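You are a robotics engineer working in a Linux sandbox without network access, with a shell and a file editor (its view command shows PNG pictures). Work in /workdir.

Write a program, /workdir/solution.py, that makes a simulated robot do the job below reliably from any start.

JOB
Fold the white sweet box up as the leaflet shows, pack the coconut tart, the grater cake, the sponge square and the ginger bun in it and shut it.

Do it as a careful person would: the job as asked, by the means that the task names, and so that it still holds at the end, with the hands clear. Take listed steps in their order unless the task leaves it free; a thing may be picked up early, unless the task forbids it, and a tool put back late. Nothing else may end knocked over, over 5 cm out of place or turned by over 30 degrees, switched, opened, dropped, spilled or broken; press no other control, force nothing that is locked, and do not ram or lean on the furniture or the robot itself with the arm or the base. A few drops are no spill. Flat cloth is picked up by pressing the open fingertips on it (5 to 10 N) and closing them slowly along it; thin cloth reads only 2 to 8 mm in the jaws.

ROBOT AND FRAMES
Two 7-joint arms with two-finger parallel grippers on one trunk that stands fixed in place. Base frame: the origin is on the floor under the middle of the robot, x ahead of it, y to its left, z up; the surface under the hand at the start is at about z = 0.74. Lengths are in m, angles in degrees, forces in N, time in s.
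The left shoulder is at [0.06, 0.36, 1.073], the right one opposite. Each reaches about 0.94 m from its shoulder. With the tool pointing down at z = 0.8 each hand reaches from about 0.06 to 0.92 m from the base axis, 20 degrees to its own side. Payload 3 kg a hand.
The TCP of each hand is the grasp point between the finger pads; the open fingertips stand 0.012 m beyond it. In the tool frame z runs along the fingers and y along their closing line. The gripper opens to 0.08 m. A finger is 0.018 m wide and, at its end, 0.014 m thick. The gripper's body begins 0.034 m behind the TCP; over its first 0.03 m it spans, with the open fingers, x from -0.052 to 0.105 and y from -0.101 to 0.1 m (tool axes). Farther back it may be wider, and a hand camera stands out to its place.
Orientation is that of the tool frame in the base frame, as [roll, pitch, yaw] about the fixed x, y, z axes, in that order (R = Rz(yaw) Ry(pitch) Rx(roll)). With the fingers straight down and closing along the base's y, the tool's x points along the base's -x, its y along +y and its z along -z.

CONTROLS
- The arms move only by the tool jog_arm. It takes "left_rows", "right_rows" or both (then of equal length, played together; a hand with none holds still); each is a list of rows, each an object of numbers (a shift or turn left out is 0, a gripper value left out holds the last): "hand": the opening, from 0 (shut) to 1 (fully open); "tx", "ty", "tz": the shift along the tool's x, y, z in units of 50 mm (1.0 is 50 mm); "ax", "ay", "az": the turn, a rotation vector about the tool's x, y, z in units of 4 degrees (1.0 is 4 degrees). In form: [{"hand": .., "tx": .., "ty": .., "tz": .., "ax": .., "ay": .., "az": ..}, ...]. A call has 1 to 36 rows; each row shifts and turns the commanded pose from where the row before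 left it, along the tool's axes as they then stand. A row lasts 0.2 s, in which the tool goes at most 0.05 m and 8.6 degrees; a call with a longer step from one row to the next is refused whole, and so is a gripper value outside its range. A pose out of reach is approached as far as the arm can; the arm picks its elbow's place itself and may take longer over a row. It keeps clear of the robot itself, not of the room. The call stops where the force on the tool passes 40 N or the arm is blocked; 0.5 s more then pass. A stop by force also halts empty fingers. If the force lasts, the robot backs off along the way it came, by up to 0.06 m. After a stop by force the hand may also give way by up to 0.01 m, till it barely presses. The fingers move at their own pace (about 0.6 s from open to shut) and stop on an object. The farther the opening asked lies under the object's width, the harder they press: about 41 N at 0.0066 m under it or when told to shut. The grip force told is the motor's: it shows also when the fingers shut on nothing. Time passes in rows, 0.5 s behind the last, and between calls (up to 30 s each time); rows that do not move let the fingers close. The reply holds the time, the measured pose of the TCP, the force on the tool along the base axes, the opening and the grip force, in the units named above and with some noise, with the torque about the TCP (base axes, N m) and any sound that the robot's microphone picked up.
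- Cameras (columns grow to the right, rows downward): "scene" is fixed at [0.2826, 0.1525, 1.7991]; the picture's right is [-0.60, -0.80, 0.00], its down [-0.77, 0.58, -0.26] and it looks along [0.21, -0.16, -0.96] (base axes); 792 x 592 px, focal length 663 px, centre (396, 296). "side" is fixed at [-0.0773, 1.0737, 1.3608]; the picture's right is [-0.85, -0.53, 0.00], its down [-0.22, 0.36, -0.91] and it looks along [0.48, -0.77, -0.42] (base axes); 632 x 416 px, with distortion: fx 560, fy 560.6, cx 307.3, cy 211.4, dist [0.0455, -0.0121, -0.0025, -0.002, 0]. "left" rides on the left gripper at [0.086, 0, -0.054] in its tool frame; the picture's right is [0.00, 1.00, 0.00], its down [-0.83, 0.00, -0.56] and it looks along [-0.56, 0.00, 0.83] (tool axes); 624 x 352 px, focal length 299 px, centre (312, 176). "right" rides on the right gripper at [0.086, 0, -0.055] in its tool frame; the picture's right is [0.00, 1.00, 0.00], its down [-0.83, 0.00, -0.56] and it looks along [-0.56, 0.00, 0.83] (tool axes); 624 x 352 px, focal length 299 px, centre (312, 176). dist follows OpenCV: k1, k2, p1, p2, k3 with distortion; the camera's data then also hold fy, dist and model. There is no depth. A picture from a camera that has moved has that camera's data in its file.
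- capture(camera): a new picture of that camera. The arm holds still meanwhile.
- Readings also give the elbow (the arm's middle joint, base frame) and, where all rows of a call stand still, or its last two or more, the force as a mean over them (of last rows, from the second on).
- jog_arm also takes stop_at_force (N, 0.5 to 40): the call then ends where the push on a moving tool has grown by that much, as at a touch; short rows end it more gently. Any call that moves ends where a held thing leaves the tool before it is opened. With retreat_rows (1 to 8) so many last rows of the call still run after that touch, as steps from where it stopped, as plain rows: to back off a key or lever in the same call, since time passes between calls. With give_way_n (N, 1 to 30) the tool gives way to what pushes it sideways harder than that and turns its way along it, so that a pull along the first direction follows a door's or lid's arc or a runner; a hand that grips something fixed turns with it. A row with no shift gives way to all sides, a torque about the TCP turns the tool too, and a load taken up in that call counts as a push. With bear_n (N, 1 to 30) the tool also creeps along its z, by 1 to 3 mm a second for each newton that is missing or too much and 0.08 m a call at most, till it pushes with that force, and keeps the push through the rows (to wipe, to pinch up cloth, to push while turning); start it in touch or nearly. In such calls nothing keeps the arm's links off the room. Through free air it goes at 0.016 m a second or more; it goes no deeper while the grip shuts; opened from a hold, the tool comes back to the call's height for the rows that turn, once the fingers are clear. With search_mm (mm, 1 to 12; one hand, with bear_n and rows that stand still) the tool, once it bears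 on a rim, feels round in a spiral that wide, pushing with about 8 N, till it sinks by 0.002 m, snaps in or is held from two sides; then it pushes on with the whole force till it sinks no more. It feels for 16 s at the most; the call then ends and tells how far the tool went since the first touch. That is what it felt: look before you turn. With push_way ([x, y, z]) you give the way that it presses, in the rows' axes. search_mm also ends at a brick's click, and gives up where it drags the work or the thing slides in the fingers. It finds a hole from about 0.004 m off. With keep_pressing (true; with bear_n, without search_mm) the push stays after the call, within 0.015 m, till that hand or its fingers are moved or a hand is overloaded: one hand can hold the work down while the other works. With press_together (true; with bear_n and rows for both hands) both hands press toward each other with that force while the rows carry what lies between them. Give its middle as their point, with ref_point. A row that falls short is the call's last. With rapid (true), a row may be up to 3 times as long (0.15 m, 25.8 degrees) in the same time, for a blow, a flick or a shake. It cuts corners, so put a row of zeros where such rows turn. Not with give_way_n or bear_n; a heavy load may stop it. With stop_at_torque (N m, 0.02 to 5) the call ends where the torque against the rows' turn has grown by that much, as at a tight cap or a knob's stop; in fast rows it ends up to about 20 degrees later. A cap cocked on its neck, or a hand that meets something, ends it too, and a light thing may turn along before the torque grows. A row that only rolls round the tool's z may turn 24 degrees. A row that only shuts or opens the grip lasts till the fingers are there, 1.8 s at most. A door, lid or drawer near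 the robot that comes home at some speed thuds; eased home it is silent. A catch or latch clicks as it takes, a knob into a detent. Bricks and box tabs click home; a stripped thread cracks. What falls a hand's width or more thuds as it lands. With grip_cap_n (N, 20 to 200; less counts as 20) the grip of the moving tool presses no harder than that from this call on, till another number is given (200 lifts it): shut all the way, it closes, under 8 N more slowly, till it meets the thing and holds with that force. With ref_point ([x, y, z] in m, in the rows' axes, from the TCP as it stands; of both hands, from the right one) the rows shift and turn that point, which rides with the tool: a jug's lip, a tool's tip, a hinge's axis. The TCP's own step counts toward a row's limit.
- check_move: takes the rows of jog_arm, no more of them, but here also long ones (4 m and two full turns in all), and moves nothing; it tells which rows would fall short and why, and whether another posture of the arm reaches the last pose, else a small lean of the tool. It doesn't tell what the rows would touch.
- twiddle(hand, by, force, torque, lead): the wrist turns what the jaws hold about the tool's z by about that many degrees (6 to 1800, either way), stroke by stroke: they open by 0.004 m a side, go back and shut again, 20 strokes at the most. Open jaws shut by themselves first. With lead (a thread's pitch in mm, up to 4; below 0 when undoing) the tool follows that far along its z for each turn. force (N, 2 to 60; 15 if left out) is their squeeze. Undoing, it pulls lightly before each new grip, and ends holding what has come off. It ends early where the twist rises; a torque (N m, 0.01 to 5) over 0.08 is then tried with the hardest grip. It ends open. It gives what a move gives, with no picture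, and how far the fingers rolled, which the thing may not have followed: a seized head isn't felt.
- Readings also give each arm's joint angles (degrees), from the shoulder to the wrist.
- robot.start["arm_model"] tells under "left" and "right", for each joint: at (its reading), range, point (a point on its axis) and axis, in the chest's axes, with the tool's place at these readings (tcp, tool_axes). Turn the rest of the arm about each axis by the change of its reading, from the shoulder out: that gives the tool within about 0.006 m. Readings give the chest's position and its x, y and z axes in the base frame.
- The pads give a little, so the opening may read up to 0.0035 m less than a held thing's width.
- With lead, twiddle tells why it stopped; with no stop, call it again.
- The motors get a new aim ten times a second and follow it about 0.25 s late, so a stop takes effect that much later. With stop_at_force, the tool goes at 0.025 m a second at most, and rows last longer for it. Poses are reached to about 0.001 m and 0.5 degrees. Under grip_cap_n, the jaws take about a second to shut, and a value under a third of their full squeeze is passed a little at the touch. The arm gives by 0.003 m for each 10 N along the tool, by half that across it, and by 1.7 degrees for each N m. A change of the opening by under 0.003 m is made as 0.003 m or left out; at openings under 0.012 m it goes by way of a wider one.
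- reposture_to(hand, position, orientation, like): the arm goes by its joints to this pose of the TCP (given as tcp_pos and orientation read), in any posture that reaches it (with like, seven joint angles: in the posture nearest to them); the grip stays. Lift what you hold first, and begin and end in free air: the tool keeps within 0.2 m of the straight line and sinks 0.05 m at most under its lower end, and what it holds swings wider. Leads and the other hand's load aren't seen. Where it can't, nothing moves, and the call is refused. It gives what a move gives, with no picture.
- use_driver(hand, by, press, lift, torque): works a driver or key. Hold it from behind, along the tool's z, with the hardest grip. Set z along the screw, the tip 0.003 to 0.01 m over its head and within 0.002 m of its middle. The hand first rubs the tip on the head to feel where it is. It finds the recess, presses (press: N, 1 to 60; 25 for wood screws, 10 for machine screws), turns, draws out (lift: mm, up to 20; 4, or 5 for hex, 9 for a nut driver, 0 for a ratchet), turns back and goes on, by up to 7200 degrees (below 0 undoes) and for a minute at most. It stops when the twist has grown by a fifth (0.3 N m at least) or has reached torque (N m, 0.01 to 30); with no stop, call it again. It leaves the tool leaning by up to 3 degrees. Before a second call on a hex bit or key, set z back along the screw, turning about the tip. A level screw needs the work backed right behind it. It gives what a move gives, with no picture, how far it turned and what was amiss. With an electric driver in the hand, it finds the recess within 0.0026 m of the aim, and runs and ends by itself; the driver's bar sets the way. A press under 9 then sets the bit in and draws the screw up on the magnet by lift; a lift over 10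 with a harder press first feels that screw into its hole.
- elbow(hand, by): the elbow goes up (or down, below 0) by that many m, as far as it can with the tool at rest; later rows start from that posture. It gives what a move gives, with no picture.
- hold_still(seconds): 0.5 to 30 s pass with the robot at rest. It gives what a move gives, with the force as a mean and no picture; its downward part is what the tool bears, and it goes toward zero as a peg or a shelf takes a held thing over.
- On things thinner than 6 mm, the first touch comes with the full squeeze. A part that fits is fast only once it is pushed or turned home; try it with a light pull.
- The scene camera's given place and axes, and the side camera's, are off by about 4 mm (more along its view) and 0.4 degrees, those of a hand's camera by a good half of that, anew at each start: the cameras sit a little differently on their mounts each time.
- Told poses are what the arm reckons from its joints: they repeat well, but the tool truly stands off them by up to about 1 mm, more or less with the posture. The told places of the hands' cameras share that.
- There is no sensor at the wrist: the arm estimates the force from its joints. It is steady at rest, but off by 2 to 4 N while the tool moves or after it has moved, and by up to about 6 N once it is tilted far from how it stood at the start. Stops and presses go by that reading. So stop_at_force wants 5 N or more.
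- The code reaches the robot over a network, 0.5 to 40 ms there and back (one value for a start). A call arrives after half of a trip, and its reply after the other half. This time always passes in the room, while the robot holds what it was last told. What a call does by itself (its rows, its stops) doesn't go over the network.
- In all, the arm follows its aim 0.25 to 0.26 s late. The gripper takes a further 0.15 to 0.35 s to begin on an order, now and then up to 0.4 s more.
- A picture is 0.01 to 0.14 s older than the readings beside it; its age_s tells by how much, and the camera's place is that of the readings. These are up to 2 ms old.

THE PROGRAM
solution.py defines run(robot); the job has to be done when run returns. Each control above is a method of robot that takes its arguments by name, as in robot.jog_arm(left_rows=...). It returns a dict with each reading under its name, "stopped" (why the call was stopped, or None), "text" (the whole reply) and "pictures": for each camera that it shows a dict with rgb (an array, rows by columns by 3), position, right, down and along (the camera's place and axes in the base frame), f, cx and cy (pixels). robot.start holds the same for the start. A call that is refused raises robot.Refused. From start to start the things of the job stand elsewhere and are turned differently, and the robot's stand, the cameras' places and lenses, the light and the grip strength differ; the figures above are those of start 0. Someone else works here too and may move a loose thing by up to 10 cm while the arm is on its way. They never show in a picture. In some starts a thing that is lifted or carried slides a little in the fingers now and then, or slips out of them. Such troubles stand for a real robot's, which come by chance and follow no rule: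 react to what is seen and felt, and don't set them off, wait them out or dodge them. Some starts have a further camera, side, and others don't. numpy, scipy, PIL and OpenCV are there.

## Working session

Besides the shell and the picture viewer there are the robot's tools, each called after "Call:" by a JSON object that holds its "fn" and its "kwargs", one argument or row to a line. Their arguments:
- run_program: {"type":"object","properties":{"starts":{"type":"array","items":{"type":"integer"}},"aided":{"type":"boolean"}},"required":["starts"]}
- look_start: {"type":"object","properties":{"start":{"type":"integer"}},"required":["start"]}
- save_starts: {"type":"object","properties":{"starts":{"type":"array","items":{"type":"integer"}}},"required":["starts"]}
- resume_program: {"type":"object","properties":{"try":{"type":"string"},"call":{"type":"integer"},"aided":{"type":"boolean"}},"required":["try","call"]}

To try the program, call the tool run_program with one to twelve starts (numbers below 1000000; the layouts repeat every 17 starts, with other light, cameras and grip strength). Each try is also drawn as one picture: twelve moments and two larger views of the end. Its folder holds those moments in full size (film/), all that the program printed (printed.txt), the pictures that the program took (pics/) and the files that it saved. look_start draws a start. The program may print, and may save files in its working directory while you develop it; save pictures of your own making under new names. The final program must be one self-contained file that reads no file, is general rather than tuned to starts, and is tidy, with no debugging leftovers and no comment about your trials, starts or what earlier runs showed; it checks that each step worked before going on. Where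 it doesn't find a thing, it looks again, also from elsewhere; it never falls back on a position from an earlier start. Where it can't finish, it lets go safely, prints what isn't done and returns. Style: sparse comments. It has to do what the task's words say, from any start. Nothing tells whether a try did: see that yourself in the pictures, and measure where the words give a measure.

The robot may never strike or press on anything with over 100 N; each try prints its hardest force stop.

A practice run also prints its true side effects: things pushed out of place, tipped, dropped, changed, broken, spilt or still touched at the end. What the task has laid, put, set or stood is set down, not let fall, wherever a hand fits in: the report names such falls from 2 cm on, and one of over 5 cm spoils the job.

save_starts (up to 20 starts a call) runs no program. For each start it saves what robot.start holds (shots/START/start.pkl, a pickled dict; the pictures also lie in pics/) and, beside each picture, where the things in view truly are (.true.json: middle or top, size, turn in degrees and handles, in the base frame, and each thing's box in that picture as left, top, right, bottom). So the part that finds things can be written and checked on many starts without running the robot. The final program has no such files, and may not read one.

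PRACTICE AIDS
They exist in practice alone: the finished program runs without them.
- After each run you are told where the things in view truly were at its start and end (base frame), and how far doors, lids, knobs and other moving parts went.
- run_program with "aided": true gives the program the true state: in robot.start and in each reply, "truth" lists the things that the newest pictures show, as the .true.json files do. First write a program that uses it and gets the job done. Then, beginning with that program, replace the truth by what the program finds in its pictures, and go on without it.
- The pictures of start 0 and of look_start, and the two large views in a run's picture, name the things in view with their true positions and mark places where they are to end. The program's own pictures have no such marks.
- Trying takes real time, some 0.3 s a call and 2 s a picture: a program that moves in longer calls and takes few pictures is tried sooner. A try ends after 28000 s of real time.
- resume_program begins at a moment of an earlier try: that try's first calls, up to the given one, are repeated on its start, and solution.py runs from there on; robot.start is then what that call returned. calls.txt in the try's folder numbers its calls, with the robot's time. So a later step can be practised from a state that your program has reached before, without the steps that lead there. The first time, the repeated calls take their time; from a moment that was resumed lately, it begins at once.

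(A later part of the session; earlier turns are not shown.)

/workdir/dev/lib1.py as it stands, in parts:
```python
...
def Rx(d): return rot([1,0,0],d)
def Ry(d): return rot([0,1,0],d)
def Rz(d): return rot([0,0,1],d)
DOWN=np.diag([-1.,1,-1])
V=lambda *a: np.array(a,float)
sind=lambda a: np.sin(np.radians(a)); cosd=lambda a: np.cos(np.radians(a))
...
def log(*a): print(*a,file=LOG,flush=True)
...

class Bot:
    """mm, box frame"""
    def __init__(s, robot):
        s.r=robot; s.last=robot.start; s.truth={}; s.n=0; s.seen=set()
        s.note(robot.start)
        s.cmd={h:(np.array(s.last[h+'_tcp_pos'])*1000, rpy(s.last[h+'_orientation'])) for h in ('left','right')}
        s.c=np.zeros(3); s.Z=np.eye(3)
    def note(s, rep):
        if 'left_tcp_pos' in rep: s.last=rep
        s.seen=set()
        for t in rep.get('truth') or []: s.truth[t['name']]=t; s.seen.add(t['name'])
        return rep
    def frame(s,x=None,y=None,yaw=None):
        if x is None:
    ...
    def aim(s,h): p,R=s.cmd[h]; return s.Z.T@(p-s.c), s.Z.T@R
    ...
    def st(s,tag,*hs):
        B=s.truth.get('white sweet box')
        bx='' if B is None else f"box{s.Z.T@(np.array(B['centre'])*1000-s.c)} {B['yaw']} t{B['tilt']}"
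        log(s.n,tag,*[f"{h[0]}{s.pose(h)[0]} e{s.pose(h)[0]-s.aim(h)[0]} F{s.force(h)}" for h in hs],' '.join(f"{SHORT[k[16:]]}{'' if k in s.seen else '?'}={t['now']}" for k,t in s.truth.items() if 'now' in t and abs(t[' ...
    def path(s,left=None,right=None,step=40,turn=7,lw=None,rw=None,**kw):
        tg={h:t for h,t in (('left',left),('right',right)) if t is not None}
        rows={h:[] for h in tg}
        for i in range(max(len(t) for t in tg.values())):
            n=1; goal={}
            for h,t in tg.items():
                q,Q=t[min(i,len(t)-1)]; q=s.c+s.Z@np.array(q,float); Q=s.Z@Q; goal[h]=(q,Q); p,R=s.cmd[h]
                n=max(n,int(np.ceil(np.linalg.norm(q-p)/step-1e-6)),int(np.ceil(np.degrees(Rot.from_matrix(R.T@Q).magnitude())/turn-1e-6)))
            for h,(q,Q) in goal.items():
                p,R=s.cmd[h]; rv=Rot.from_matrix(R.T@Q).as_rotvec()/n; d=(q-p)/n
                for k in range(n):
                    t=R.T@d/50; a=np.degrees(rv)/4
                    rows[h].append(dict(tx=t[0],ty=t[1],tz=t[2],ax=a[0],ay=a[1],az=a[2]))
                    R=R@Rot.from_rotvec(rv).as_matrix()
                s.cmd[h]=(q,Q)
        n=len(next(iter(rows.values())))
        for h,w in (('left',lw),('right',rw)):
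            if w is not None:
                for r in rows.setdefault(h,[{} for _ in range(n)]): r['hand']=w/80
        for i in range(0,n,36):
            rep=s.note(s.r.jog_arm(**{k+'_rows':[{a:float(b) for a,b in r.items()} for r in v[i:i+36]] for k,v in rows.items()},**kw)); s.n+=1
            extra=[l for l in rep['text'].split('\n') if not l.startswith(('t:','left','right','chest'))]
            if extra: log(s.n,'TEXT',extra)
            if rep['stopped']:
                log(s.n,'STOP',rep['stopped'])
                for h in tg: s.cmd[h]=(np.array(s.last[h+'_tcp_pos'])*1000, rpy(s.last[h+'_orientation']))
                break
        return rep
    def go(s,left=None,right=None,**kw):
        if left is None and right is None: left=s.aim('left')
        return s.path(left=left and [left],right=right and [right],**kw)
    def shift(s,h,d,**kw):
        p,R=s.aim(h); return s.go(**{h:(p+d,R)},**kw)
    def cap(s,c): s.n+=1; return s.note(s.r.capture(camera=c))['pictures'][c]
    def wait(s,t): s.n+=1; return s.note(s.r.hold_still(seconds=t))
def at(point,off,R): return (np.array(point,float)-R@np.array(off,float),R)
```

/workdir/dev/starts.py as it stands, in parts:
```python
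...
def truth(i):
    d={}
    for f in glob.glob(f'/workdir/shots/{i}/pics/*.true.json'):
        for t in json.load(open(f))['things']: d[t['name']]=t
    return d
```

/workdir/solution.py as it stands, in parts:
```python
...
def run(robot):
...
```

Call:
{"fn": "run_program", "kwargs": {
  "starts": [3],
  "aided": true
}}

```text
start 3: the program ran to its end; ended at 123 s after 63 calls; force stops 13, the hardest at 72 N; side effects: sweet box is still touched; picture: runs/005_start3/film.png
truly, at the start (base frame, m): white sweet box middle [0.5, 0.208, 0.741], turned -7.0 degrees; coconut tart middle [0.635, -0.133, 0.762], turned 162.0 degrees; white sweet box inside top [0.501, 0.21, 0.743], turned -7.0 degrees; grater cake middle [0.609, -0.211, 0.762], turned 166.0 degrees; sponge square middle [0.583, -0.288, 0.762], turned 157.0 degrees; ginger bun middle [0.557, -0.366, 0.762], turned 162.0 degrees; cooling board middle [0.596, -0.249, 0.746], turned 162.0 degrees; white sweet box right side middle [0.606, 0.195, 0.741], turned to 0.0 degrees (shut 90.0, open 0.0); white sweet box right back ear middle [0.62, 0.304, 0.741], turned to 0.0 degrees (shut 90.0, open 0.0); white sweet box right front ear middle [0.592, 0.083, 0.741], turned to -0.0 degrees (shut 90.0, open 0.0); leaflet middle [0.872, 0.054, 0.873], turned -83.0 degrees; white sweet box back wall middle [0.514, 0.318, 0.741], turned to -0.0 degrees (shut 90.0, open 0.0); white sweet box front wall middle [0.486, 0.098, 0.741], turned to -0.0 degrees (shut 90.0, open 0.0); white sweet box wall top middle [0.483, 0.07, 0.741], turned to -0.0 degrees (shut 90.0, open 0.0); white sweet box right lid wing middle [0.623, 0.415, 0.741], turned to 0.0 degrees (shut 90.0, open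 0.0); white sweet box inner wall middle [0.48, 0.043, 0.741], turned to 0.0 degrees (shut 90.0, open 0.0)
truly, at the end (base frame, m): white sweet box middle [0.485, 0.218, 0.741], turned -7.0 degrees; coconut tart middle [0.635, -0.133, 0.762], turned 162.0 degrees; white sweet box inside top [0.485, 0.22, 0.743], turned -7.0 degrees; grater cake middle [0.609, -0.211, 0.762], turned 166.0 degrees; sponge square middle [0.583, -0.288, 0.762], turned 157.0 degrees; ginger bun middle [0.557, -0.366, 0.762], turned 162.0 degrees; white sweet box right side middle [0.591, 0.206, 0.742], turned to 0.0 degrees (shut 90.0, open 0.0); white sweet box front wall middle [0.472, 0.107, 0.742], turned to 0.0 degrees (shut 90.0, open 0.0); white sweet box left side middle [0.38, 0.23, 0.742], turned to 0.0 degrees (shut 90.0, open 0.0); white sweet box wall top middle [0.469, 0.08, 0.742], turned to -0.0 degrees (shut 90.0, open 0.0); white sweet box back wall middle [0.498, 0.328, 0.741], turned to 0.0 degrees (shut 90.0, open 0.0); white sweet box right back ear middle [0.603, 0.316, 0.742], turned to 0.7 degrees (shut 90.0, open 0.0); white sweet box right front ear middle [0.577, 0.094, 0.742], turned to 0.4 degrees (shut 90.0, open 0.0); white sweet box left front ear middle [0.367, 0.118, 0.742], turned to 0.1 degrees (shut 90.0, open 0.0); white sweet box inner wall middle [0.466, 0.052, 0.742], turned to -0.0 degrees (shut 90.0, open 0.0); white sweet box left back ear middle [0.393, 0.34, 0.742], turned to 0.0 degrees (shut 90.0, open 0.0)
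truly, parts that move: white sweet box right side turns from 90 (shut) to 0 (open) degrees: 0 at the start, 0 to 1.9 on the way, 0 at the end; white sweet box right back ear turns from 90 (shut) to 0 (open) degrees: 0 at the start, 0 to 0.8 on the way, 0.7 at the end; white sweet box right front ear turns from 90 (shut) to 0 (open) degrees: -0 at the start, -0 to 0.4 on the way, 0.4 at the end; white sweet box back wall turns from 90 (shut) to 0 (open) degrees: -0 at the start, -0 to -0 on the way, 0 at the end; white sweet box front wall turns from 90 (shut) to 0 (open) degrees: -0 at the start, -0 to 0.1 on the way, 0 at the end; white sweet box wall top turns from 90 (shut) to 0 (open) degrees: -0 at the start, -0 to -0 on the way, -0 at the end; white sweet box right lid wing turns from 90 (shut) to 0 (open) degrees: 0 at the start, 0 to 0 on the way, 0 at the end; white sweet box inner wall turns from 90 (shut) to 0 (open) degrees: 0 at the start, 0 to 0 on the way, -0 at the end
```

```bash
cd /workdir; cat $(ls -d runs/* | tail -1)/log.txt
```

```text
frame 500.2 208 -7.3
3 a r[-10.6 -10.6  23.6] e[-0.4 -0.4  1.2] F[ 0.6 -0.3 -0.7]  box[-0.2 -0.   1. ] -7.0 t0
4 a r[ -9.3 -10.7  17.7] e[ 0.9 -0.4  5.3] F[ 1.2 -1.4 11.5]  box[0.8 0.1 1. ] -7.0 t0
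5 l l[145.2   9.1  60. ] e[ 0.2 -0.9  0. ] F[ 1.9  1.7 -0.2]  box[0.8 0.1 1. ] -7.0 t0
6 l l[143.6   9.8  12.1] e[ 0.6 -0.2 -0.7] F[0.2 0.4 1.7]  box[0.8 0.1 1. ] -7.0 t0
9 in l[138.1  10.2  13.6] e[2.4 0.2 0.8] F[ 7.1  0.6 -0.2] r[ -9.9 -10.3  17.7] e[ 0.4 -0.1  5.3] F[ 0.9 -2.1 11.4] RS=1.9 box[-0.2 -0.   1. ] -7.0 t0
10 a3 l[135.5   9.2  15.1] e[-0.1 -0.8 -0.2] F[1.9 1.4 0.3]  box[-0.3  1.   1. ] -7.0 t0
11 a6 l[135.2   9.7  17.6] e[-0.3 -0.3 -0.3] F[ 1.2  2.  -0.7]  box[-0.3  1.   1. ] -7.0 t0
12 a10 l[134.8   9.4  20.2] e[-0.2 -0.6 -1. ] F[ 1.   1.5 -1.3]  box[-0.3  1.   1. ] -7.0 t0
13 a15 l[134.6   9.1  25.4] e[ 0.5 -0.9  0. ] F[ 1.6  2.1 -2.1]  box[-0.3  1.   1. ] -7.0 t0
14 a20 l[133.3  10.   29.4] e[0.4 0.  0. ] F[ 1.   2.5 -0.8]  box[-0.3  1.   1. ] -7.0 t0
15 a30 l[129.8   9.8  36.8] e[ 0.2 -0.2 -0.2] F[ 0.9  2.5 -1.3]  box[-0.3  1.   1. ] -7.0 t0
16 a40 l[125.7   9.9  43.8] e[ 0.6 -0.1 -0.2] F[ 0.6  1.1 -1.7]  box[-0.3  1.   1. ] -7.0 t0
17 rel l[140.2  10.2  44.1] e[0.2 0.2 0.1] F[ 0.2 -0.1 -1.9]  box[-0.3  1.   1. ] -7.0 t0
18 rel l[139.9  10.2  44.1] e[-0.1  0.2  0.1] F[-0.1  0.1 -1.8]  box[-0.3  1.   1. ] -7.0 t0
21 TEXT ['the left wrist leant on something, up to 9 N']
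22 TEXT ['the left wrist leant on something, up to 11 N', 'stops so far: 1, the hardest at 58 N', 'stopped in row 2 (left hand): the force on the tool passed its limit at 58 N (the readings are from after the stop); the commanded pose is now the measured one']
22 STOP stopped in row 2 (left hand): the force on the tool passed its limit at 58 N (the readings are from after the stop); the commanded pose is now the measured one
23 TEXT ['the left wrist leant on something, up to 22 N', 'stops so far: 2, the hardest at 58 N', 'stopped in row 6 (left hand): the force on the tool passed its limit at 40 N (the readings are from after the stop); the commanded pose is now the measured one']
23 STOP stopped in row 6 (left hand): the force on the tool passed its limit at 40 N (the readings are from after the stop); the commanded pose is now the measured one
23 push30 l[145.9  10.6  14.6] e[0. 0. 0.] F[0.6 0.4 2.8]  box[-0.3  1.   1. ] -7.0 t0
24 TEXT ['stops so far: 2, the hardest at 58 N']
24 rel l[149.1  10.4  24.8] e[-25.7   0.4  -6.2] F[0.9 0.5 0.5]  box[-0.3  1.   1. ] -7.0 t0
25 rel3  box[-0.3  1.   1. ] -7.0 t0
26 TEXT ['stops so far: 2, the hardest at 58 N']
27 TEXT ['stops so far: 3, the hardest at 58 N', 'stopped in row 2 (left hand): the force on the tool passed its limit at 53 N (the readings are from after the stop); the commanded pose is now the measured one']
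27 STOP stopped in row 2 (left hand): the force on the tool passed its limit at 53 N (the readings are from after the stop); the commanded pose is now the measured one
28 TEXT ['stops so far: 3, the hardest at 58 N']
28 push45 l[124.4  10.2  28.4] e[0.3 0.2 0.1] F[ 1.3  0.1 -1.9]  box[-4.4  1.5  1. ] -7.0 t0
29 TEXT ['stops so far: 3, the hardest at 58 N']
29 rel l[149.6  10.2  27.3] e[-25.2   0.2  -3.7] F[ 0.9  1.6 -0.4]  box[-3.4  1.6  1. ] -7.0 t0
30 rel3  box[-3.4  1.6  1. ] -7.0 t0
31 TEXT ['stops so far: 3, the hardest at 58 N']
32 TEXT ['stops so far: 4, the hardest at 58 N', 'stopped in row 2 (left hand): the force on the tool passed its limit at 49 N (the readings are from after the stop); the commanded pose is now the measured one']
32 STOP stopped in row 2 (left hand): the force on the tool passed its limit at 49 N (the readings are from after the stop); the commanded pose is now the measured one
33 TEXT ['stops so far: 4, the hardest at 58 N']
33 push60 l[116.9  10.3  34.9] e[0.5 0.3 0.3] F[1.4 1.  0. ]  box[-3.6  2.6  1. ] -7.0 t0
34 TEXT ['stops so far: 4, the hardest at 58 N']
34 rel l[149.9  10.2  24.5] e[-24.9   0.2  -6.5] F[-0.4  1.6 -0.4]  box[-3.6  2.6  1. ] -7.0 t0
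35 rel3  box[-3.6  2.6  1. ] -7.0 t0
36 TEXT ['stops so far: 4, the hardest at 58 N']
37 TEXT ['stops so far: 5, the hardest at 72 N', 'stopped in row 2 (left hand): the force on the tool passed its limit at 72 N (the readings are from after the stop); the commanded pose is now the measured one']
37 STOP stopped in row 2 (left hand): the force on the tool passed its limit at 72 N (the readings are from after the stop); the commanded pose is now the measured one
38 TEXT ['stops so far: 5, the hardest at 72 N']
38 push75 l[108.5  11.   37.8] e[ 1.1  1.  -0.9] F[0.6 0.1 0.7]  box[-3.7  3.6  1. ] -7.0 t0
39 TEXT ['stops so far: 5, the hardest at 72 N']
39 rel l[150.1  11.2  26.7] e[-24.7   1.2  -4.3] F[-0.2 -0.   0.5]  box[-3.7  3.6  1. ] -7.0 t0
40 rel3  box[-3.7  3.6  1. ] -7.0 t0
41 TEXT ['stops so far: 5, the hardest at 72 N']
42 TEXT ['the left wrist leant on something, up to 6 N', 'stops so far: 6, the hardest at 72 N', 'stopped in row 2 (left hand): the force on the tool passed its limit at 57 N (the readings are from after the stop); the commanded pose is now the measured one']
42 STOP stopped in row 2 (left hand): the force on the tool passed its limit at 57 N (the readings are from after the stop); the commanded pose is now the measured one
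43 TEXT ['stops so far: 7, the hardest at 72 N', 'stopped in row 4 (left hand): the force on the tool passed its limit at 40 N (the readings are from after the stop); the commanded pose is now the measured one']
43 STOP stopped in row 4 (left hand): the force on the tool passed its limit at 40 N (the readings are from after the stop); the commanded pose is now the measured one
43 push90 l[134.2  10.7  14.5] e[0. 0. 0.] F[-2.9  2.3  4.1]  box[-2.8  4.7  1. ] -7.0 t0
44 TEXT ['stops so far: 7, the hardest at 72 N']
44 rel l[150.3  10.3  32. ] e[-24.5   0.3   1. ] F[-0.5  0.8  1.9]  box[-4.9  5.4  1. ] -7.0 t0
45 rel3  box[-4.9  5.4  1. ] -7.0 t0
46 TEXT ['stops so far: 7, the hardest at 72 N']
47 TEXT ['stops so far: 8, the hardest at 72 N', 'stopped in row 2 (left hand): the force on the tool passed its limit at 43 N (the readings are from after the stop); the commanded pose is now the measured one']
47 STOP stopped in row 2 (left hand): the force on the tool passed its limit at 43 N (the readings are from after the stop); the commanded pose is now the measured one
48 TEXT ['stops so far: 9, the hardest at 72 N', 'stopped in row 4 (left hand): the force on the tool passed its limit at 44 N (the readings are from after the stop); the commanded pose is now the measured one']
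48 STOP stopped in row 4 (left hand): the force on the tool passed its limit at 44 N (the readings are from after the stop); the commanded pose is now the measured one
48 push105 l[131.9  10.5  14.3] e[0. 0. 0.] F[-2.9  0.8  5.2]  box[-7.   6.2  1. ] -7.0 t0
49 TEXT ['stops so far: 9, the hardest at 72 N']
49 rel l[150.5  10.5  32.2] e[-24.3   0.5   1.2] F[0.2 0.5 0.7]  box[-10.    5.8   1. ] -7.0 t0
50 rel3  box[-10.    5.8   1. ] -7.0 t0
51 TEXT ['stops so far: 9, the hardest at 72 N']
52 TEXT ['stops so far: 10, the hardest at 72 N', 'stopped in row 2 (left hand): the force on the tool passed its limit at 40 N (the readings are from after the stop); the commanded pose is now the measured one']
52 STOP stopped in row 2 (left hand): the force on the tool passed its limit at 40 N (the readings are from after the stop); the commanded pose is now the measured one
53 TEXT ['stops so far: 11, the hardest at 72 N', 'stopped in row 4 (left hand): the force on the tool passed its limit at 43 N (the readings are from after the stop); the commanded pose is now the measured one']
53 STOP stopped in row 4 (left hand): the force on the tool passed its limit at 43 N (the readings are from after the stop); the commanded pose is now the measured one
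53 push120 l[133.7  11.2  14.5] e[0. 0. 0.] F[-2.   2.1  5.5]  box[-10.1   6.8   1. ] -6.0 t0
54 TEXT ['stops so far: 11, the hardest at 72 N']
54 rel l[150.2  10.   33.1] e[-24.6  -0.    2.1] F[ 0.9 -0.5 -0.3]  box[-12.3   7.5   1. ] -7.0 t0
55 rel3  box[-12.3   7.5   1. ] -7.0 t0
56 TEXT ['stops so far: 11, the hardest at 72 N']
57 TEXT ['stops so far: 12, the hardest at 72 N', 'stopped in row 2 (left hand): the force on the tool passed its limit at 40 N (the readings are from after the stop); the commanded pose is now the measured one']
57 STOP stopped in row 2 (left hand): the force on the tool passed its limit at 40 N (the readings are from after the stop); the commanded pose is now the measured one
58 TEXT ['stops so far: 13, the hardest at 72 N', 'stopped in row 4 (left hand): the force on the tool passed its limit at 46 N (the readings are from after the stop); the commanded pose is now the measured one']
58 STOP stopped in row 4 (left hand): the force on the tool passed its limit at 46 N (the readings are from after the stop); the commanded pose is now the measured one
58 push135 l[132.7  10.7  14.2] e[0. 0. 0.] F[-3.2  0.9  3. ]  box[-12.3   7.5   1. ] -7.0 t0
59 TEXT ['stops so far: 13, the hardest at 72 N']
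59 rel l[150.6  10.   34.6] e[-24.1   0.    3.6] F[-0.5  1.3  2.4]  box[-16.3   8.    1. ] -7.0 t0
60 rel3  box[-16.3   8.    1. ] -7.0 t0
63 rel20  box[-16.3   8.    1. ] -7.0 t0
```

```bash
cd /workdir; python3 - <<'EOF'
s=open('dev/lib1.py').read()
s=s.replace("('t:','left','right','chest')","('t:','left','right','chest','stop')")
s=s.replace("""                break
        return rep""","""                if not kw: raise SystemExit
                break
        return rep""")
s=s.replace("raise SystemExit","raise Halt")
s=s.replace("class Bot:","class Halt(Exception): pass\ndef run(robot):\n    b=Bot(robot)\n    try: main(b)\n    except Halt: b.st('halt','left','right'); b.cap('scene')\n\nclass Bot:")
open('dev/lib1.py','w').write(s)
EOF
cat > dev/t5.py <<'EOF'
def main(b):
    b.frame(500.2,208,-7.3)
    RL=Rz(0)@DOWN
    b.go(left=(V(145,100,200),RL),lw=0)
    RR=Rz(45)@Ry(-35)@DOWN
    b.go(right=at((-25,-25,100),(8,0,12),RR),rw=70)
    b.go(right=at((-25,-25,8),(8,0,12),RR))
    b.go(right=at((-25,-25,-5),(8,0,12),RR),step=3); b.st('a','right')
    b.cap('side')
    def trial(name,R,off,w,sq,step,z0):
        b.go(left=at((140,0,40),off,R),lw=w)
        b.go(left=at((134,0,z0),off,R),step=15); b.st(name,'left')
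        e=lambda a: at((81.5+(48.5-sq)*cosd(a),0,z0+(48.5-sq)*sind(a)),off,R)
        b.path(left=[e(a) for a in (0,5,10,15,20,25)],step=step); b.st(f'  sq{sq} step{step}','left')
        b.shift('left',V(15,0,0)); b.st('  rel')
        if b.truth['white sweet box right side']['now']>2.5:
            b.go(left=at((125,0,50),(0,0,12),DOWN),lw=0); b.go(left=at((125,0,3),(0,0,12),DOWN),step=10); b.go(left=at((125,0,50),(0,0,12),DOWN)); b.st('  flat')
    for sq,step in ((1.5,3),(3,3),(5,10)):
        trial('x',RL,(8.7,0,12),0,sq,step,0)
    for sq,step in ((1.5,3),(3,3),(5,10)):
        trial('pad',Rz(-90)@DOWN,(0,20,12),40,sq,step,0)
    b.cap('left'); b.cap('side')
EOF
cat dev/lib1.py dev/t5.py > solution.py
```

```text
(no output)
```

Call:
{"fn": "run_program", "kwargs": {
  "starts": [3],
  "aided": true
}}

```text
start 3: the program ran to its end; ended at 10 s after 8 calls; force stops 1, the hardest at 40 N; side effects: sweet box is still touched; picture: runs/006_start3/film.png
truly, at the start (base frame, m): white sweet box middle [0.5, 0.208, 0.741], turned -7.0 degrees; coconut tart middle [0.635, -0.133, 0.762], turned 162.0 degrees; white sweet box inside top [0.501, 0.21, 0.743], turned -7.0 degrees; grater cake middle [0.609, -0.211, 0.762], turned 166.0 degrees; sponge square middle [0.583, -0.288, 0.762], turned 157.0 degrees; ginger bun middle [0.557, -0.366, 0.762], turned 162.0 degrees; cooling board middle [0.596, -0.249, 0.746], turned 162.0 degrees; white sweet box right side middle [0.606, 0.195, 0.741], turned to 0.0 degrees (shut 90.0, open 0.0); white sweet box right back ear middle [0.62, 0.304, 0.741], turned to 0.0 degrees (shut 90.0, open 0.0); white sweet box right front ear middle [0.592, 0.083, 0.741], turned to -0.0 degrees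 (shut 90.0, open 0.0); leaflet middle [0.872, 0.054, 0.873], turned -83.0 degrees; white sweet box back wall middle [0.514, 0.318, 0.741], turned to -0.0 degrees (shut 90.0, open 0.0); white sweet box front wall middle [0.486, 0.098, 0.741], turned to -0.0 degrees (shut 90.0, open 0.0); white sweet box wall top middle [0.483, 0.07, 0.741], turned to -0.0 degrees (shut 90.0, open 0.0); white sweet box right lid wing middle [0.623, 0.415, 0.741], turned to 0.0 degrees (shut 90.0, open 0.0); white sweet box inner wall middle [0.48, 0.043, 0.741], turned to 0.0 degrees (shut 90.0, open 0.0)
truly, at the end (base frame, m): white sweet box middle [0.5, 0.208, 0.741], turned -7.0 degrees; coconut tart middle [0.635, -0.133, 0.762], turned 162.0 degrees; white sweet box inside top [0.501, 0.21, 0.743], turned -7.0 degrees; grater cake middle [0.609, -0.211, 0.762], turned 166.0 degrees; sponge square middle [0.583, -0.288, 0.762], turned 157.0 degrees; ginger bun middle [0.557, -0.366, 0.762], turned 162.0 degrees; white sweet box right side middle [0.606, 0.195, 0.742], turned to 0.0 degrees (shut 90.0, open 0.0); white sweet box left side middle [0.395, 0.221, 0.742], turned to 0.0 degrees (shut 90.0, open 0.0); white sweet box front wall middle [0.486, 0.098, 0.742], turned to 0.0 degrees (shut 90.0, open 0.0); white sweet box right back ear middle [0.62, 0.305, 0.742], turned to 0.0 degrees (shut 90.0, open 0.0); white sweet box right front ear middle [0.591, 0.083, 0.742], turned to 0.0 degrees (shut 90.0, open 0.0); white sweet box wall top middle [0.483, 0.07, 0.742], turned to -0.0 degrees (shut 90.0, open 0.0); white sweet box left front ear middle [0.381, 0.11, 0.742], turned to 0.0 degrees (shut 90.0, open 0.0); white sweet box back wall middle [0.514, 0.318, 0.741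], turned to 0.0 degrees (shut 90.0, open 0.0); white sweet box inner wall middle [0.479, 0.043, 0.742], turned to -0.0 degrees (shut 90.0, open 0.0); white sweet box left back ear middle [0.409, 0.331, 0.742], turned to 0.0 degrees (shut 90.0, open 0.0)
truly, parts that move: white sweet box right side turns from 90 (shut) to 0 (open) degrees: 0 at the start, 0 to 0 on the way, 0 at the end; white sweet box right back ear turns from 90 (shut) to 0 (open) degrees: 0 at the start, 0 to 0 on the way, 0 at the end; white sweet box right front ear turns from 90 (shut) to 0 (open) degrees: -0 at the start, -0 to -0 on the way, 0 at the end; white sweet box back wall turns from 90 (shut) to 0 (open) degrees: -0 at the start, -0 to -0 on the way, 0 at the end; white sweet box front wall turns from 90 (shut) to 0 (open) degrees: -0 at the start, -0 to -0 on the way, 0 at the end; white sweet box wall top turns from 90 (shut) to 0 (open) degrees: -0 at the start, -0 to -0 on the way, -0 at the end; white sweet box right lid wing turns from 90 (shut) to 0 (open) degrees: 0 at the start, 0 to 0 on the way, 0 at the end; white sweet box inner wall turns from 90 (shut) to 0 (open) degrees: 0 at the start, 0 to 0 on the way, -0 at the end
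```

```bash
cd /workdir; cat $(ls -d runs/* | tail -1)/log.txt
```

```text
frame 500.2 208 -7.3
4 a r[-25.4 -24.8  17.7] e[-0.1  0.4  8.3] F[ 0.  -3.5 16.9]  box[0.8 0.1 1. ] -7.0 t0
7 STOP stopped in row 3 (left hand): the force on the tool passed its limit at 40 N (the readings are from after the stop); the commanded pose is now the measured one
7 halt l[142.   -0.7  11.8] e[0. 0. 0.] F[-3.   5.2  8.4] r[-25.4 -25.   18. ] e[-0.2  0.2  8.6] F[1.  1.5 0.8]  box[-0.2 -0.   1. ] -7.0 t0
```

```bash
cd /workdir; python3 - <<'EOF'
s=open('dev/t5.py').read()
s=s.replace("b.go(left=at((134,0,z0),off,R),step=15); b.st(name,'left')","b.go(left=at((134,0,z0+5),off,R),step=15); b.go(left=at((134,0,z0),off,R),step=2); b.st(name,'left')")
s=s.replace("b.go(left=at((125,0,3),(0,0,12),DOWN),step=10)","b.go(left=at((125,0,4),(0,0,12),DOWN),step=5)")
open('dev/t5.py','w').write(s)
EOF
cat dev/lib1.py dev/t5.py > solution.py
```

```text
(no output)
```

Call:
{"fn": "run_program", "kwargs": {
  "starts": [3],
  "aided": true
}}

```text
start 3: the program ran to its end; ended at 48 s after 37 calls; force stops 0; side effects: sweet box is still touched; sweet box left front ear is still touched; picture: runs/007_start3/film.png
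truly, at the start (base frame, m): white sweet box middle [0.5, 0.208, 0.741], turned -7.0 degrees; coconut tart middle [0.635, -0.133, 0.762], turned 162.0 degrees; white sweet box inside top [0.501, 0.21, 0.743], turned -7.0 degrees; grater cake middle [0.609, -0.211, 0.762], turned 166.0 degrees; sponge square middle [0.583, -0.288, 0.762], turned 157.0 degrees; ginger bun middle [0.557, -0.366, 0.762], turned 162.0 degrees; cooling board middle [0.596, -0.249, 0.746], turned 162.0 degrees; white sweet box right side middle [0.606, 0.195, 0.741], turned to 0.0 degrees (shut 90.0, open 0.0); white sweet box right back ear middle [0.62, 0.304, 0.741], turned to 0.0 degrees (shut 90.0, open 0.0); white sweet box right front ear middle [0.592, 0.083, 0.741], turned to -0.0 degrees (shut 90.0, open 0.0); leaflet middle [0.872, 0.054, 0.873], turned -83.0 degrees; white sweet box back wall middle [0.514, 0.318, 0.741], turned to -0.0 degrees (shut 90.0, open 0.0); white sweet box front wall middle [0.486, 0.098, 0.741], turned to -0.0 degrees (shut 90.0, open 0.0); white sweet box wall top middle [0.483, 0.07, 0.741], turned to -0.0 degrees (shut 90.0, open 0.0); white sweet box right lid wing middle [0.623, 0.415, 0.741], turned to 0.0 degrees (shut 90.0, open 0.0); white sweet box inner wall middle [0.48, 0.043, 0.741], turned to 0.0 degrees (shut 90.0, open 0.0)
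truly, at the end (base frame, m): white sweet box middle [0.499, 0.21, 0.741], turned -7.0 degrees; coconut tart middle [0.635, -0.133, 0.762], turned 162.0 degrees; white sweet box inside top [0.499, 0.211, 0.743], turned -7.0 degrees; grater cake middle [0.609, -0.211, 0.762], turned 166.0 degrees; sponge square middle [0.583, -0.288, 0.762], turned 157.0 degrees; ginger bun middle [0.557, -0.366, 0.762], turned 162.0 degrees; white sweet box right side middle [0.604, 0.197, 0.742], turned to 0.0 degrees (shut 90.0, open 0.0); white sweet box left side middle [0.393, 0.223, 0.741], turned to 0.0 degrees (shut 90.0, open 0.0); white sweet box front wall middle [0.485, 0.099, 0.741], turned to 0.0 degrees (shut 90.0, open 0.0); white sweet box right front ear middle [0.59, 0.085, 0.742], turned to 0.0 degrees (shut 90.0, open 0.0); white sweet box wall top middle [0.482, 0.072, 0.742], turned to -0.0 degrees (shut 90.0, open 0.0); white sweet box right back ear middle [0.617, 0.307, 0.742], turned to 0.0 degrees (shut 90.0, open 0.0); white sweet box left front ear middle [0.38, 0.111, 0.741], turned to 0.0 degrees (shut 90.0, open 0.0); white sweet box back wall middle [0.512, 0.32, 0.741], turned to 0.0 degrees (shut 90.0, open 0.0); white sweet box inner wall middle [0.478, 0.044, 0.742], turned to -0.0 degrees (shut 90.0, open 0.0); white sweet box left back ear middle [0.407, 0.332, 0.742], turned to 0.0 degrees (shut 90.0, open 0.0)
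truly, parts that move: white sweet box right side turns from 90 (shut) to 0 (open) degrees: 0 at the start, 0 to 1.2 on the way, 0 at the end; white sweet box right back ear turns from 90 (shut) to 0 (open) degrees: 0 at the start, 0 to 0 on the way, 0 at the end; white sweet box right front ear turns from 90 (shut) to 0 (open) degrees: -0 at the start, -0 to -0 on the way, 0 at the end; white sweet box back wall turns from 90 (shut) to 0 (open) degrees: -0 at the start, -0 to -0 on the way, 0 at the end; white sweet box front wall turns from 90 (shut) to 0 (open) degrees: -0 at the start, -0 to -0 on the way, 0 at the end; white sweet box wall top turns from 90 (shut) to 0 (open) degrees: -0 at the start, -0 to -0 on the way, -0 at the end; white sweet box right lid wing turns from 90 (shut) to 0 (open) degrees: 0 at the start, 0 to 0 on the way, 0 at the end; white sweet box inner wall turns from 90 (shut) to 0 (open) degrees: 0 at the start, 0 to 0 on the way, -0 at the end
```

```bash
cd /workdir; cat $(ls -d runs/* | tail -1)/log.txt
```

```text
frame 500.2 208 -7.3
4 a r[-25.4 -25.3  17.7] e[-0.2 -0.1  8.3] F[ 0.6 -3.  16.1]  box[0.8 0.1 1. ] -7.0 t0
8 x l[142.3  -0.5  12. ] e[-0.4 -0.5  0. ] F[1.4 0.7 1.7]  box[0.8 0.1 1. ] -7.0 t0
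9   sq1.5 step3 l[132.8  -0.1  31.5] e[-0.  -0.1 -0.4] F[ 1.1  1.4 -0.8]  box[-0.2 -0.   1. ] -7.0 t0
10   rel  box[-0.2 -0.   1. ] -7.0 t0
13 x l[142.7  -0.4  12. ] e[ 0.  -0.4  0. ] F[1.7 1.1 3.4]  box[-0.2 -0.   1. ] -7.0 t0
14   sq3 step3 l[130.6  -0.7  30.2] e[-0.8 -0.7 -1. ] F[ 2.5 -1.1  0.4] RS=1.2 box[-1.3  0.8  1. ] -7.0 t0
15   rel RS=1.2 box[-1.3  0.8  1. ] -7.0 t0
18 x l[142.9  -0.3  11.8] e[ 0.2 -0.3 -0.2] F[ 1.6 -0.5  2.2] RS=1.2 box[-1.3  0.8  1. ] -7.0 t0
19   sq5 step10 l[129.2  -0.1  29.5] e[-0.5 -0.1 -0.9] F[ 1.2 -0.1 -1.7] RS=1.0 box[-2.4  1.7  1. ] -7.0 t0
20   rel RS=1.0 box[-2.4  1.7  1. ] -7.0 t0
23 pad l[113.9  -0.2  14.9] e[-0.1 -0.2  2.9] F[-0.8  0.2 10.3]  box[-2.4  1.7  1. ] -7.0 t0
24   sq1.5 step3 l[103.7  -0.3  31. ] e[-0.4 -0.3 -0.9] F[ 1.8 -0.4  1. ]  box[-2.4  1.7  1. ] -7.0 t0
25   rel  box[-2.4  1.7  1. ] -7.0 t0
28 pad l[113.4  -0.2  14.7] e[-0.6 -0.2  2.7] F[-2.2  0.1  7.5]  box[-2.4  1.7  1. ] -7.0 t0
29   sq3 step3 l[101.8  -1.1  30. ] e[-1.  -1.1 -1.2] F[ 1.1  0.5 -1.4]  box[-2.4  1.7  1. ] -7.0 t0
30   rel  box[-2.4  1.7  1. ] -7.0 t0
33 pad l[113.6  -0.5  14.6] e[-0.4 -0.5  2.6] F[-0.3  1.6  8.5]  box[-2.4  1.7  1. ] -7.0 t0
34   sq5 step10 l[99.9 -0.4 29.5] e[-1.1 -0.4 -0.9] F[ 1.9  1.6 -0.9]  box[-2.4  1.7  1. ] -7.0 t0
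35   rel  box[-1.4  1.8  1. ] -7.0 t0
```

```bash
cd /workdir; cat > dev/t5.py <<'EOF'
def main(b):
    b.frame(500.2,208,-7.3)
    RL=Rz(0)@DOWN
    b.go(left=(V(145,100,200),RL),lw=0)
    RR=Rz(45)@Ry(-25)@DOWN
    b.go(right=at((-50,-35,100),(8,0,12),RR),rw=70)
    b.go(right=at((-50,-35,8),(8,0,12),RR))
    b.go(right=at((-50,-35,-7),(8,0,12),RR),step=3); b.st('a','right')
    b.cap('side')
    def trial(name,R,off,w,sq,step,z0):
        b.go(left=at((140,10,40),off,R),lw=w)
        b.go(left=at((134,10,z0+5),off,R),step=15); b.go(left=at((134,10,z0),off,R),step=2); b.st(name,'left')
        e=lambda a: at((81.5+(48.5-sq)*cosd(a),10,z0+(48.5-sq)*sind(a)),off,R)
        b.go(left=e(0),step=2); b.st('  in','left')
        b.path(left=[e(a) for a in (5,10,15,20,25)],step=step); b.st(f'  sq{sq} step{step}','left')
        b.shift('left',V(15,0,0)); b.st('  rel')
        if b.truth['white sweet box right side']['now']>2.5:
            b.wait(5); b.st('  rel'); b.cap('left'); b.cap('side')
            b.shift('left',V(0,0,20))
            b.go(left=at((122,10,50),off,R)); b.go(left=at((122,10,3),off,R),step=4); b.go(left=at((125,10,50),off,R)); b.st('  flat')
    for sq,step in ((2,3),(4,3),(4,10),(7,6)):
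        trial('pad',Ry(3)@Rz(-90)@DOWN,(0,40,12),80,sq,step,0.7)
    b.cap('left'); b.cap('side')
EOF
cat dev/lib1.py dev/t5.py > solution.py
```

```text
(no output)
```

Call:
{"fn": "run_program", "kwargs": {
  "starts": [3],
  "aided": true
}}

```text
start 3: the program ran to its end; ended at 61 s after 45 calls; force stops 0; side effects: sweet box is still touched; sweet box left side is still touched; picture: runs/008_start3/film.png
truly, at the start (base frame, m): white sweet box middle [0.5, 0.208, 0.741], turned -7.0 degrees; coconut tart middle [0.635, -0.133, 0.762], turned 162.0 degrees; white sweet box inside top [0.501, 0.21, 0.743], turned -7.0 degrees; grater cake middle [0.609, -0.211, 0.762], turned 166.0 degrees; sponge square middle [0.583, -0.288, 0.762], turned 157.0 degrees; ginger bun middle [0.557, -0.366, 0.762], turned 162.0 degrees; cooling board middle [0.596, -0.249, 0.746], turned 162.0 degrees; white sweet box right side middle [0.606, 0.195, 0.741], turned to 0.0 degrees (shut 90.0, open 0.0); white sweet box right back ear middle [0.62, 0.304, 0.741], turned to 0.0 degrees (shut 90.0, open 0.0); white sweet box right front ear middle [0.592, 0.083, 0.741], turned to -0.0 degrees (shut 90.0, open 0.0); leaflet middle [0.872, 0.054, 0.873], turned -83.0 degrees; white sweet box back wall middle [0.514, 0.318, 0.741], turned to -0.0 degrees (shut 90.0, open 0.0); white sweet box front wall middle [0.486, 0.098, 0.741], turned to -0.0 degrees (shut 90.0, open 0.0); white sweet box wall top middle [0.483, 0.07, 0.741], turned to -0.0 degrees (shut 90.0, open 0.0); white sweet box right lid wing middle [0.623, 0.415, 0.741], turned to 0.0 degrees (shut 90.0, open 0.0); white sweet box inner wall middle [0.48, 0.043, 0.741], turned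 to 0.0 degrees (shut 90.0, open 0.0)
truly, at the end (base frame, m): white sweet box middle [0.499, 0.211, 0.741], turned -7.0 degrees; coconut tart middle [0.635, -0.133, 0.762], turned 162.0 degrees; white sweet box inside top [0.499, 0.213, 0.743], turned -7.0 degrees; grater cake middle [0.609, -0.211, 0.762], turned 166.0 degrees; sponge square middle [0.583, -0.288, 0.762], turned 157.0 degrees; ginger bun middle [0.557, -0.366, 0.762], turned 162.0 degrees; white sweet box right side middle [0.604, 0.199, 0.744], turned to 5.9 degrees (shut 90.0, open 0.0); white sweet box left side middle [0.394, 0.223, 0.742], turned to 0.1 degrees (shut 90.0, open 0.0); white sweet box front wall middle [0.486, 0.1, 0.742], turned to 0.0 degrees (shut 90.0, open 0.0); white sweet box left front ear middle [0.381, 0.111, 0.742], turned to 0.0 degrees (shut 90.0, open 0.0); white sweet box wall top middle [0.483, 0.073, 0.742], turned to -0.0 degrees (shut 90.0, open 0.0); white sweet box right back ear middle [0.617, 0.309, 0.744], turned to 0.0 degrees (shut 90.0, open 0.0); white sweet box right front ear middle [0.591, 0.087, 0.744], turned to -0.0 degrees (shut 90.0, open 0.0); white sweet box inner wall middle [0.48, 0.045, 0.742], turned to -0.0 degrees (shut 90.0, open 0.0); white sweet box back wall middle [0.512, 0.321, 0.741], turned to 0.0 degrees (shut 90.0, open 0.0); white sweet box left back ear middle [0.406, 0.333, 0.742], turned to 0.0 degrees (shut 90.0, open 0.0)
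truly, parts that move: white sweet box right side turns from 90 (shut) to 0 (open) degrees: 0 at the start, 0 to 26.5 on the way, 5.9 at the end; white sweet box right back ear turns from 90 (shut) to 0 (open) degrees: 0 at the start, 0 to 0 on the way, 0 at the end; white sweet box right front ear turns from 90 (shut) to 0 (open) degrees: -0 at the start, -0 to -0 on the way, -0 at the end; white sweet box back wall turns from 90 (shut) to 0 (open) degrees: -0 at the start, -0 to -0 on the way, 0 at the end; white sweet box front wall turns from 90 (shut) to 0 (open) degrees: -0 at the start, -0 to -0 on the way, 0 at the end; white sweet box wall top turns from 90 (shut) to 0 (open) degrees: -0 at the start, -0 to -0 on the way, -0 at the end; white sweet box right lid wing turns from 90 (shut) to 0 (open) degrees: 0 at the start, 0 to 0 on the way, 0 at the end; white sweet box inner wall turns from 90 (shut) to 0 (open) degrees: 0 at the start, 0 to 0 on the way, -0 at the end
```

```bash
cd /workdir; cat $(ls -d runs/* | tail -1)/log.txt
```

```text
frame 500.2 208 -7.3
4 a r[-47.7 -33.5  17.4] e[ 0.7 -0.1 10.1] F[ 2.1 -3.5 19.6]  box[0.8 0.1 1. ] -7.0 t0
8 pad l[94.3  9.2 14.6] e[-0.4 -0.8 -0.2] F[1.3 1.9 0.9]  box[0.8 0.1 1. ] -7.0 t0
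9   in l[90.5 10.1 15.4] e[1.8 0.1 0.6] F[ 7.1  1.6 -0.3]  box[0.7 1.1 1. ] -7.0 t0
10   sq2 step3 l[84.4  9.8 33.8] e[ 0.1 -0.2 -0.6] F[ 0.9  1.4 -0.6]  box[-0.3  1.   1. ] -7.0 t0
11   rel  box[-0.3  1.   1. ] -7.0 t0
14 pad l[94.5  9.5 14.5] e[-0.2 -0.5 -0.3] F[ 1.3 -0.7  1.1]  box[-0.3  1.   1. ] -7.0 t0
15   in l[89.9  9.8 15.5] e[ 3.2 -0.2  0.7] F[ 9.3 -0.1 -0.7] RS=1.5 box[-0.5  2.   1. ] -7.0 t0
16   sq4 step3 l[82.1  9.3 33.2] e[-0.4 -0.7 -0.4] F[ 2.4 -0.2 -2.2]  box[-0.5  2.   1. ] -7.0 t0
17   rel  box[-0.5  2.   1. ] -7.0 t0
20 pad l[94.3  9.5 14.5] e[-0.4 -0.5 -0.3] F[1.6 1.1 1.4]  box[-0.5  2.   1. ] -7.0 t0
21   in l[89.4  9.3 15.7] e[ 2.8 -0.7  0.9] F[ 9.7  1.6 -0.6] RS=2.4 box[-0.5  2.   1. ] -7.0 t0
22   sq4 step10 l[81.8  9.4 33. ] e[-0.7 -0.6 -0.6] F[ 2.3 -0.1  1.3] RS=3.3 box[-1.4  1.8  1. ] -7.0 t0
23   rel RS=3.3 box[-1.4  1.8  1. ] -7.0 t0
24   rel RS=3.3 box[-0.5  2.   1. ] -7.0 t0
30   flat RS=3.1 box[-0.5  2.   1. ] -7.0 t0
33 pad l[94.3  9.5 14.5] e[-0.4 -0.5 -0.3] F[ 2.1 -0.3  1.3] RS=3.1 box[-0.5  2.   1. ] -7.0 t0
34   in l[88.2 10.5 16.5] e[4.5 0.5 1.7] F[13.3  2.2 -1. ] RS=5.8 box[-1.6  2.8  1. ] -7.0 t0
35   sq7 step6 l[83.5 10.6 33.7] e[3.7 0.6 1.4] F[12.   3.1 -1.4] RS=26.5 box[-1.6  2.8  1. ] -7.0 t0
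36   rel RS=7.4 box[-1.6  2.8  1. ] -7.0 t0
37   rel RS=7.4 box[-1.6  2.8  1. ] -7.0 t0
43   flat RS=5.9 box[-1.6  2.8  1. ] -7.0 t0
```

```bash
cd /workdir; cat > dev/t6.py <<'EOF'
def main(b):
    b.frame(500.2,208,-7.3)
    RL=Rz(0)@DOWN
    b.go(left=(V(145,100,200),RL),lw=80)
    RR=Rz(90)@Ry(-40)@Rz(180)@DOWN
    b.go(right=at((-10,-65,150),(-8,0,12),Rz(-90)@DOWN),rw=70)
    RR=Rx(40)@Rz(-90)@DOWN
    b.go(right=at((-10,-45,100),(-8,0,12),RR),rw=70)
    b.go(right=at((-10,-45,8),(-8,0,12),RR))
    b.go(right=at((-10,-45,-7),(-8,0,12),RR),step=3); b.st('a','right'); log(b.last['right_joint angles'])
    b.cap('side')
    R=Ry(3)@Rz(-90)@DOWN; off=(0,40,12); v=30
    b.go(left=at((140,v,60),off,R))
    b.go(left=at((134,v,5),off,R),step=15); b.go(left=at((134,v,0.7),off,R),step=2); b.st('down','left')
    def e(a,sq): return at((81.5+48.5*cosd(a)+1.5*sind(a)-sq,v,0.7+48.5*sind(a)),off,R)
    b.go(left=e(0,7),step=3); b.st('  in','left')
    b.path(left=[e(a,s) for a,s in ((5,7),(10,7),(15,7),(20,7),(25,7),(30,6))],step=6); b.st('30','left')
    b.path(left=[e(a,s) for a,s in ((35,5),(40,4),(45,3))],step=6); b.st('45','left')
    def back():
        p,_=b.aim('left'); b.go(left=at((140,v,min(25,p[2]-14)),off,R),step=12); b.st('  rel','left'); b.wait(3); b.st('  rel')
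    back()
    for a in (60,75,90,105,120,135):
        if a<90: tg=(81.5+48.5*cosd(a)+1.5-2,v,28)
        else: tg=(81.5+26.5/np.tan(np.radians(a))+1.5/sind(a)-2,v,28)
        now=b.truth['white sweet box right side']['now']
        b.go(left=at((81.5+48.5*cosd(now)+3,v,min(28,48.5*sind(now)-8)),off,R))
        b.go(left=at(tg,off,R),step=5); b.st(str(a),'left'); 
        b.go(left=at((135,v,28),off,R),step=12); b.st('  rel','left'); b.wait(3); b.st('  rel')
    b.wait(25); b.st('  rel25')
    b.cap('left'); b.cap('side')
EOF
cat dev/lib1.py dev/t6.py > solution.py; for g in osmesa egl; do MUJOCO_GL=$g python3 -c "
import mujoco
m=mujoco.MjModel.from_xml_string('<mujoco><worldbody><geom size=\"1\"/></worldbody></mujoco>');d=mujoco.MjData(m)
r=mujoco.Renderer(m,100,100);r.update_scene(d);print(r.render().shape)" 2>&1 | tail -1; done
```

```text
AttributeError: 'NoneType' object has no attribute 'glGetError'
AttributeError: 'NoneType' object has no attribute 'eglQueryString'
```

Call:
{"fn": "run_program", "kwargs": {
  "starts": [3],
  "aided": true
}}

```text
start 3: the program ran to its end; ended at 13 s after 8 calls; force stops 1, the hardest at 40 N; side effects: sweet box is still touched; picture: runs/009_start3/film.png
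truly, at the start (base frame, m): white sweet box middle [0.5, 0.208, 0.741], turned -7.0 degrees; coconut tart middle [0.635, -0.133, 0.762], turned 162.0 degrees; white sweet box inside top [0.501, 0.21, 0.743], turned -7.0 degrees; grater cake middle [0.609, -0.211, 0.762], turned 166.0 degrees; sponge square middle [0.583, -0.288, 0.762], turned 157.0 degrees; ginger bun middle [0.557, -0.366, 0.762], turned 162.0 degrees; cooling board middle [0.596, -0.249, 0.746], turned 162.0 degrees; white sweet box right side middle [0.606, 0.195, 0.741], turned to 0.0 degrees (shut 90.0, open 0.0); white sweet box right back ear middle [0.62, 0.304, 0.741], turned to 0.0 degrees (shut 90.0, open 0.0); white sweet box right front ear middle [0.592, 0.083, 0.741], turned to -0.0 degrees (shut 90.0, open 0.0); leaflet middle [0.872, 0.054, 0.873], turned -83.0 degrees; white sweet box back wall middle [0.514, 0.318, 0.741], turned to -0.0 degrees (shut 90.0, open 0.0); white sweet box front wall middle [0.486, 0.098, 0.741], turned to -0.0 degrees (shut 90.0, open 0.0); white sweet box wall top middle [0.483, 0.07, 0.741], turned to -0.0 degrees (shut 90.0, open 0.0); white sweet box right lid wing middle [0.623, 0.415, 0.741], turned to 0.0 degrees (shut 90.0, open 0.0); white sweet box inner wall middle [0.48, 0.043, 0.741], turned to 0.0 degrees (shut 90.0, open 0.0)
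truly, at the end (base frame, m): white sweet box middle [0.501, 0.208, 0.742], turned -7.0 degrees; coconut tart middle [0.635, -0.133, 0.762], turned 162.0 degrees; white sweet box inside top [0.501, 0.21, 0.743], turned -7.0 degrees; grater cake middle [0.609, -0.211, 0.762], turned 166.0 degrees; sponge square middle [0.583, -0.288, 0.762], turned 157.0 degrees; ginger bun middle [0.557, -0.366, 0.762], turned 162.0 degrees; white sweet box front wall middle [0.487, 0.097, 0.742], turned to 0.0 degrees (shut 90.0, open 0.0); white sweet box right side middle [0.606, 0.195, 0.742], turned to 0.0 degrees (shut 90.0, open 0.0); white sweet box left side middle [0.395, 0.221, 0.742], turned to 0.0 degrees (shut 90.0, open 0.0); white sweet box right back ear middle [0.62, 0.304, 0.742], turned to 0.0 degrees (shut 90.0, open 0.0); white sweet box left front ear middle [0.381, 0.11, 0.742], turned to 0.0 degrees (shut 90.0, open 0.0); white sweet box inner wall middle [0.48, 0.043, 0.742], turned to -0.0 degrees (shut 90.0, open 0.0); white sweet box right front ear middle [0.592, 0.083, 0.742], turned to 0.0 degrees (shut 90.0, open 0.0); white sweet box back wall middle [0.515, 0.318, 0.742], turned to 0.0 degrees (shut 90.0, open 0.0); white sweet box left back ear middle [0.409, 0.331, 0.742], turned to 0.0 degrees (shut 90.0, open 0.0); white sweet box right lid wing middle [0.624, 0.415, 0.741], turned to -0.0 degrees (shut 90.0, open 0.0)
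truly, parts that move: white sweet box right side turns from 90 (shut) to 0 (open) degrees: 0 at the start, 0 to 0 on the way, 0 at the end; white sweet box right back ear turns from 90 (shut) to 0 (open) degrees: 0 at the start, 0 to 0 on the way, 0 at the end; white sweet box right front ear turns from 90 (shut) to 0 (open) degrees: -0 at the start, -0 to -0 on the way, 0 at the end; white sweet box back wall turns from 90 (shut) to 0 (open) degrees: -0 at the start, -0 to -0 on the way, 0 at the end; white sweet box front wall turns from 90 (shut) to 0 (open) degrees: -0 at the start, -0 to -0 on the way, 0 at the end; white sweet box wall top turns from 90 (shut) to 0 (open) degrees: -0 at the start, -0 to -0 on the way, -0 at the end; white sweet box right lid wing turns from 90 (shut) to 0 (open) degrees: 0 at the start, 0 to 0 on the way, -0 at the end; white sweet box inner wall turns from 90 (shut) to 0 (open) degrees: 0 at the start, 0 to 0 on the way, -0 at the end
```

```bash
cd /workdir; cat $(ls -d runs/* | tail -1)/log.txt
```

```text
frame 500.2 208 -7.3
5 a r[ -9.1 -46.3  17.4] e[ 0.9  0.3 10.1] F[-2.2 -2.8 24.3]  box[0.8 0.1 1. ] -7.0 t0
[85.5, 55.2, -39.1, 104.7, 115.9, 42.2, 63.2]
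7 TEXT ['the left forearm leant on something, up to 7 N']
7 STOP stopped in row 13 (right hand): the force on the tool passed its limit at 40 N (the readings are from after the stop); the commanded pose is now the measured one
7 halt l[100.6  30.   73.4] e[0. 0. 0.] F[1.6 1.4 0.3] r[ -9.  -46.5  17.8] e[ 1.   0.1 10.5] F[0.4 2.  2.3]  box[0.8 0.1 2. ] -7.0 t0
```

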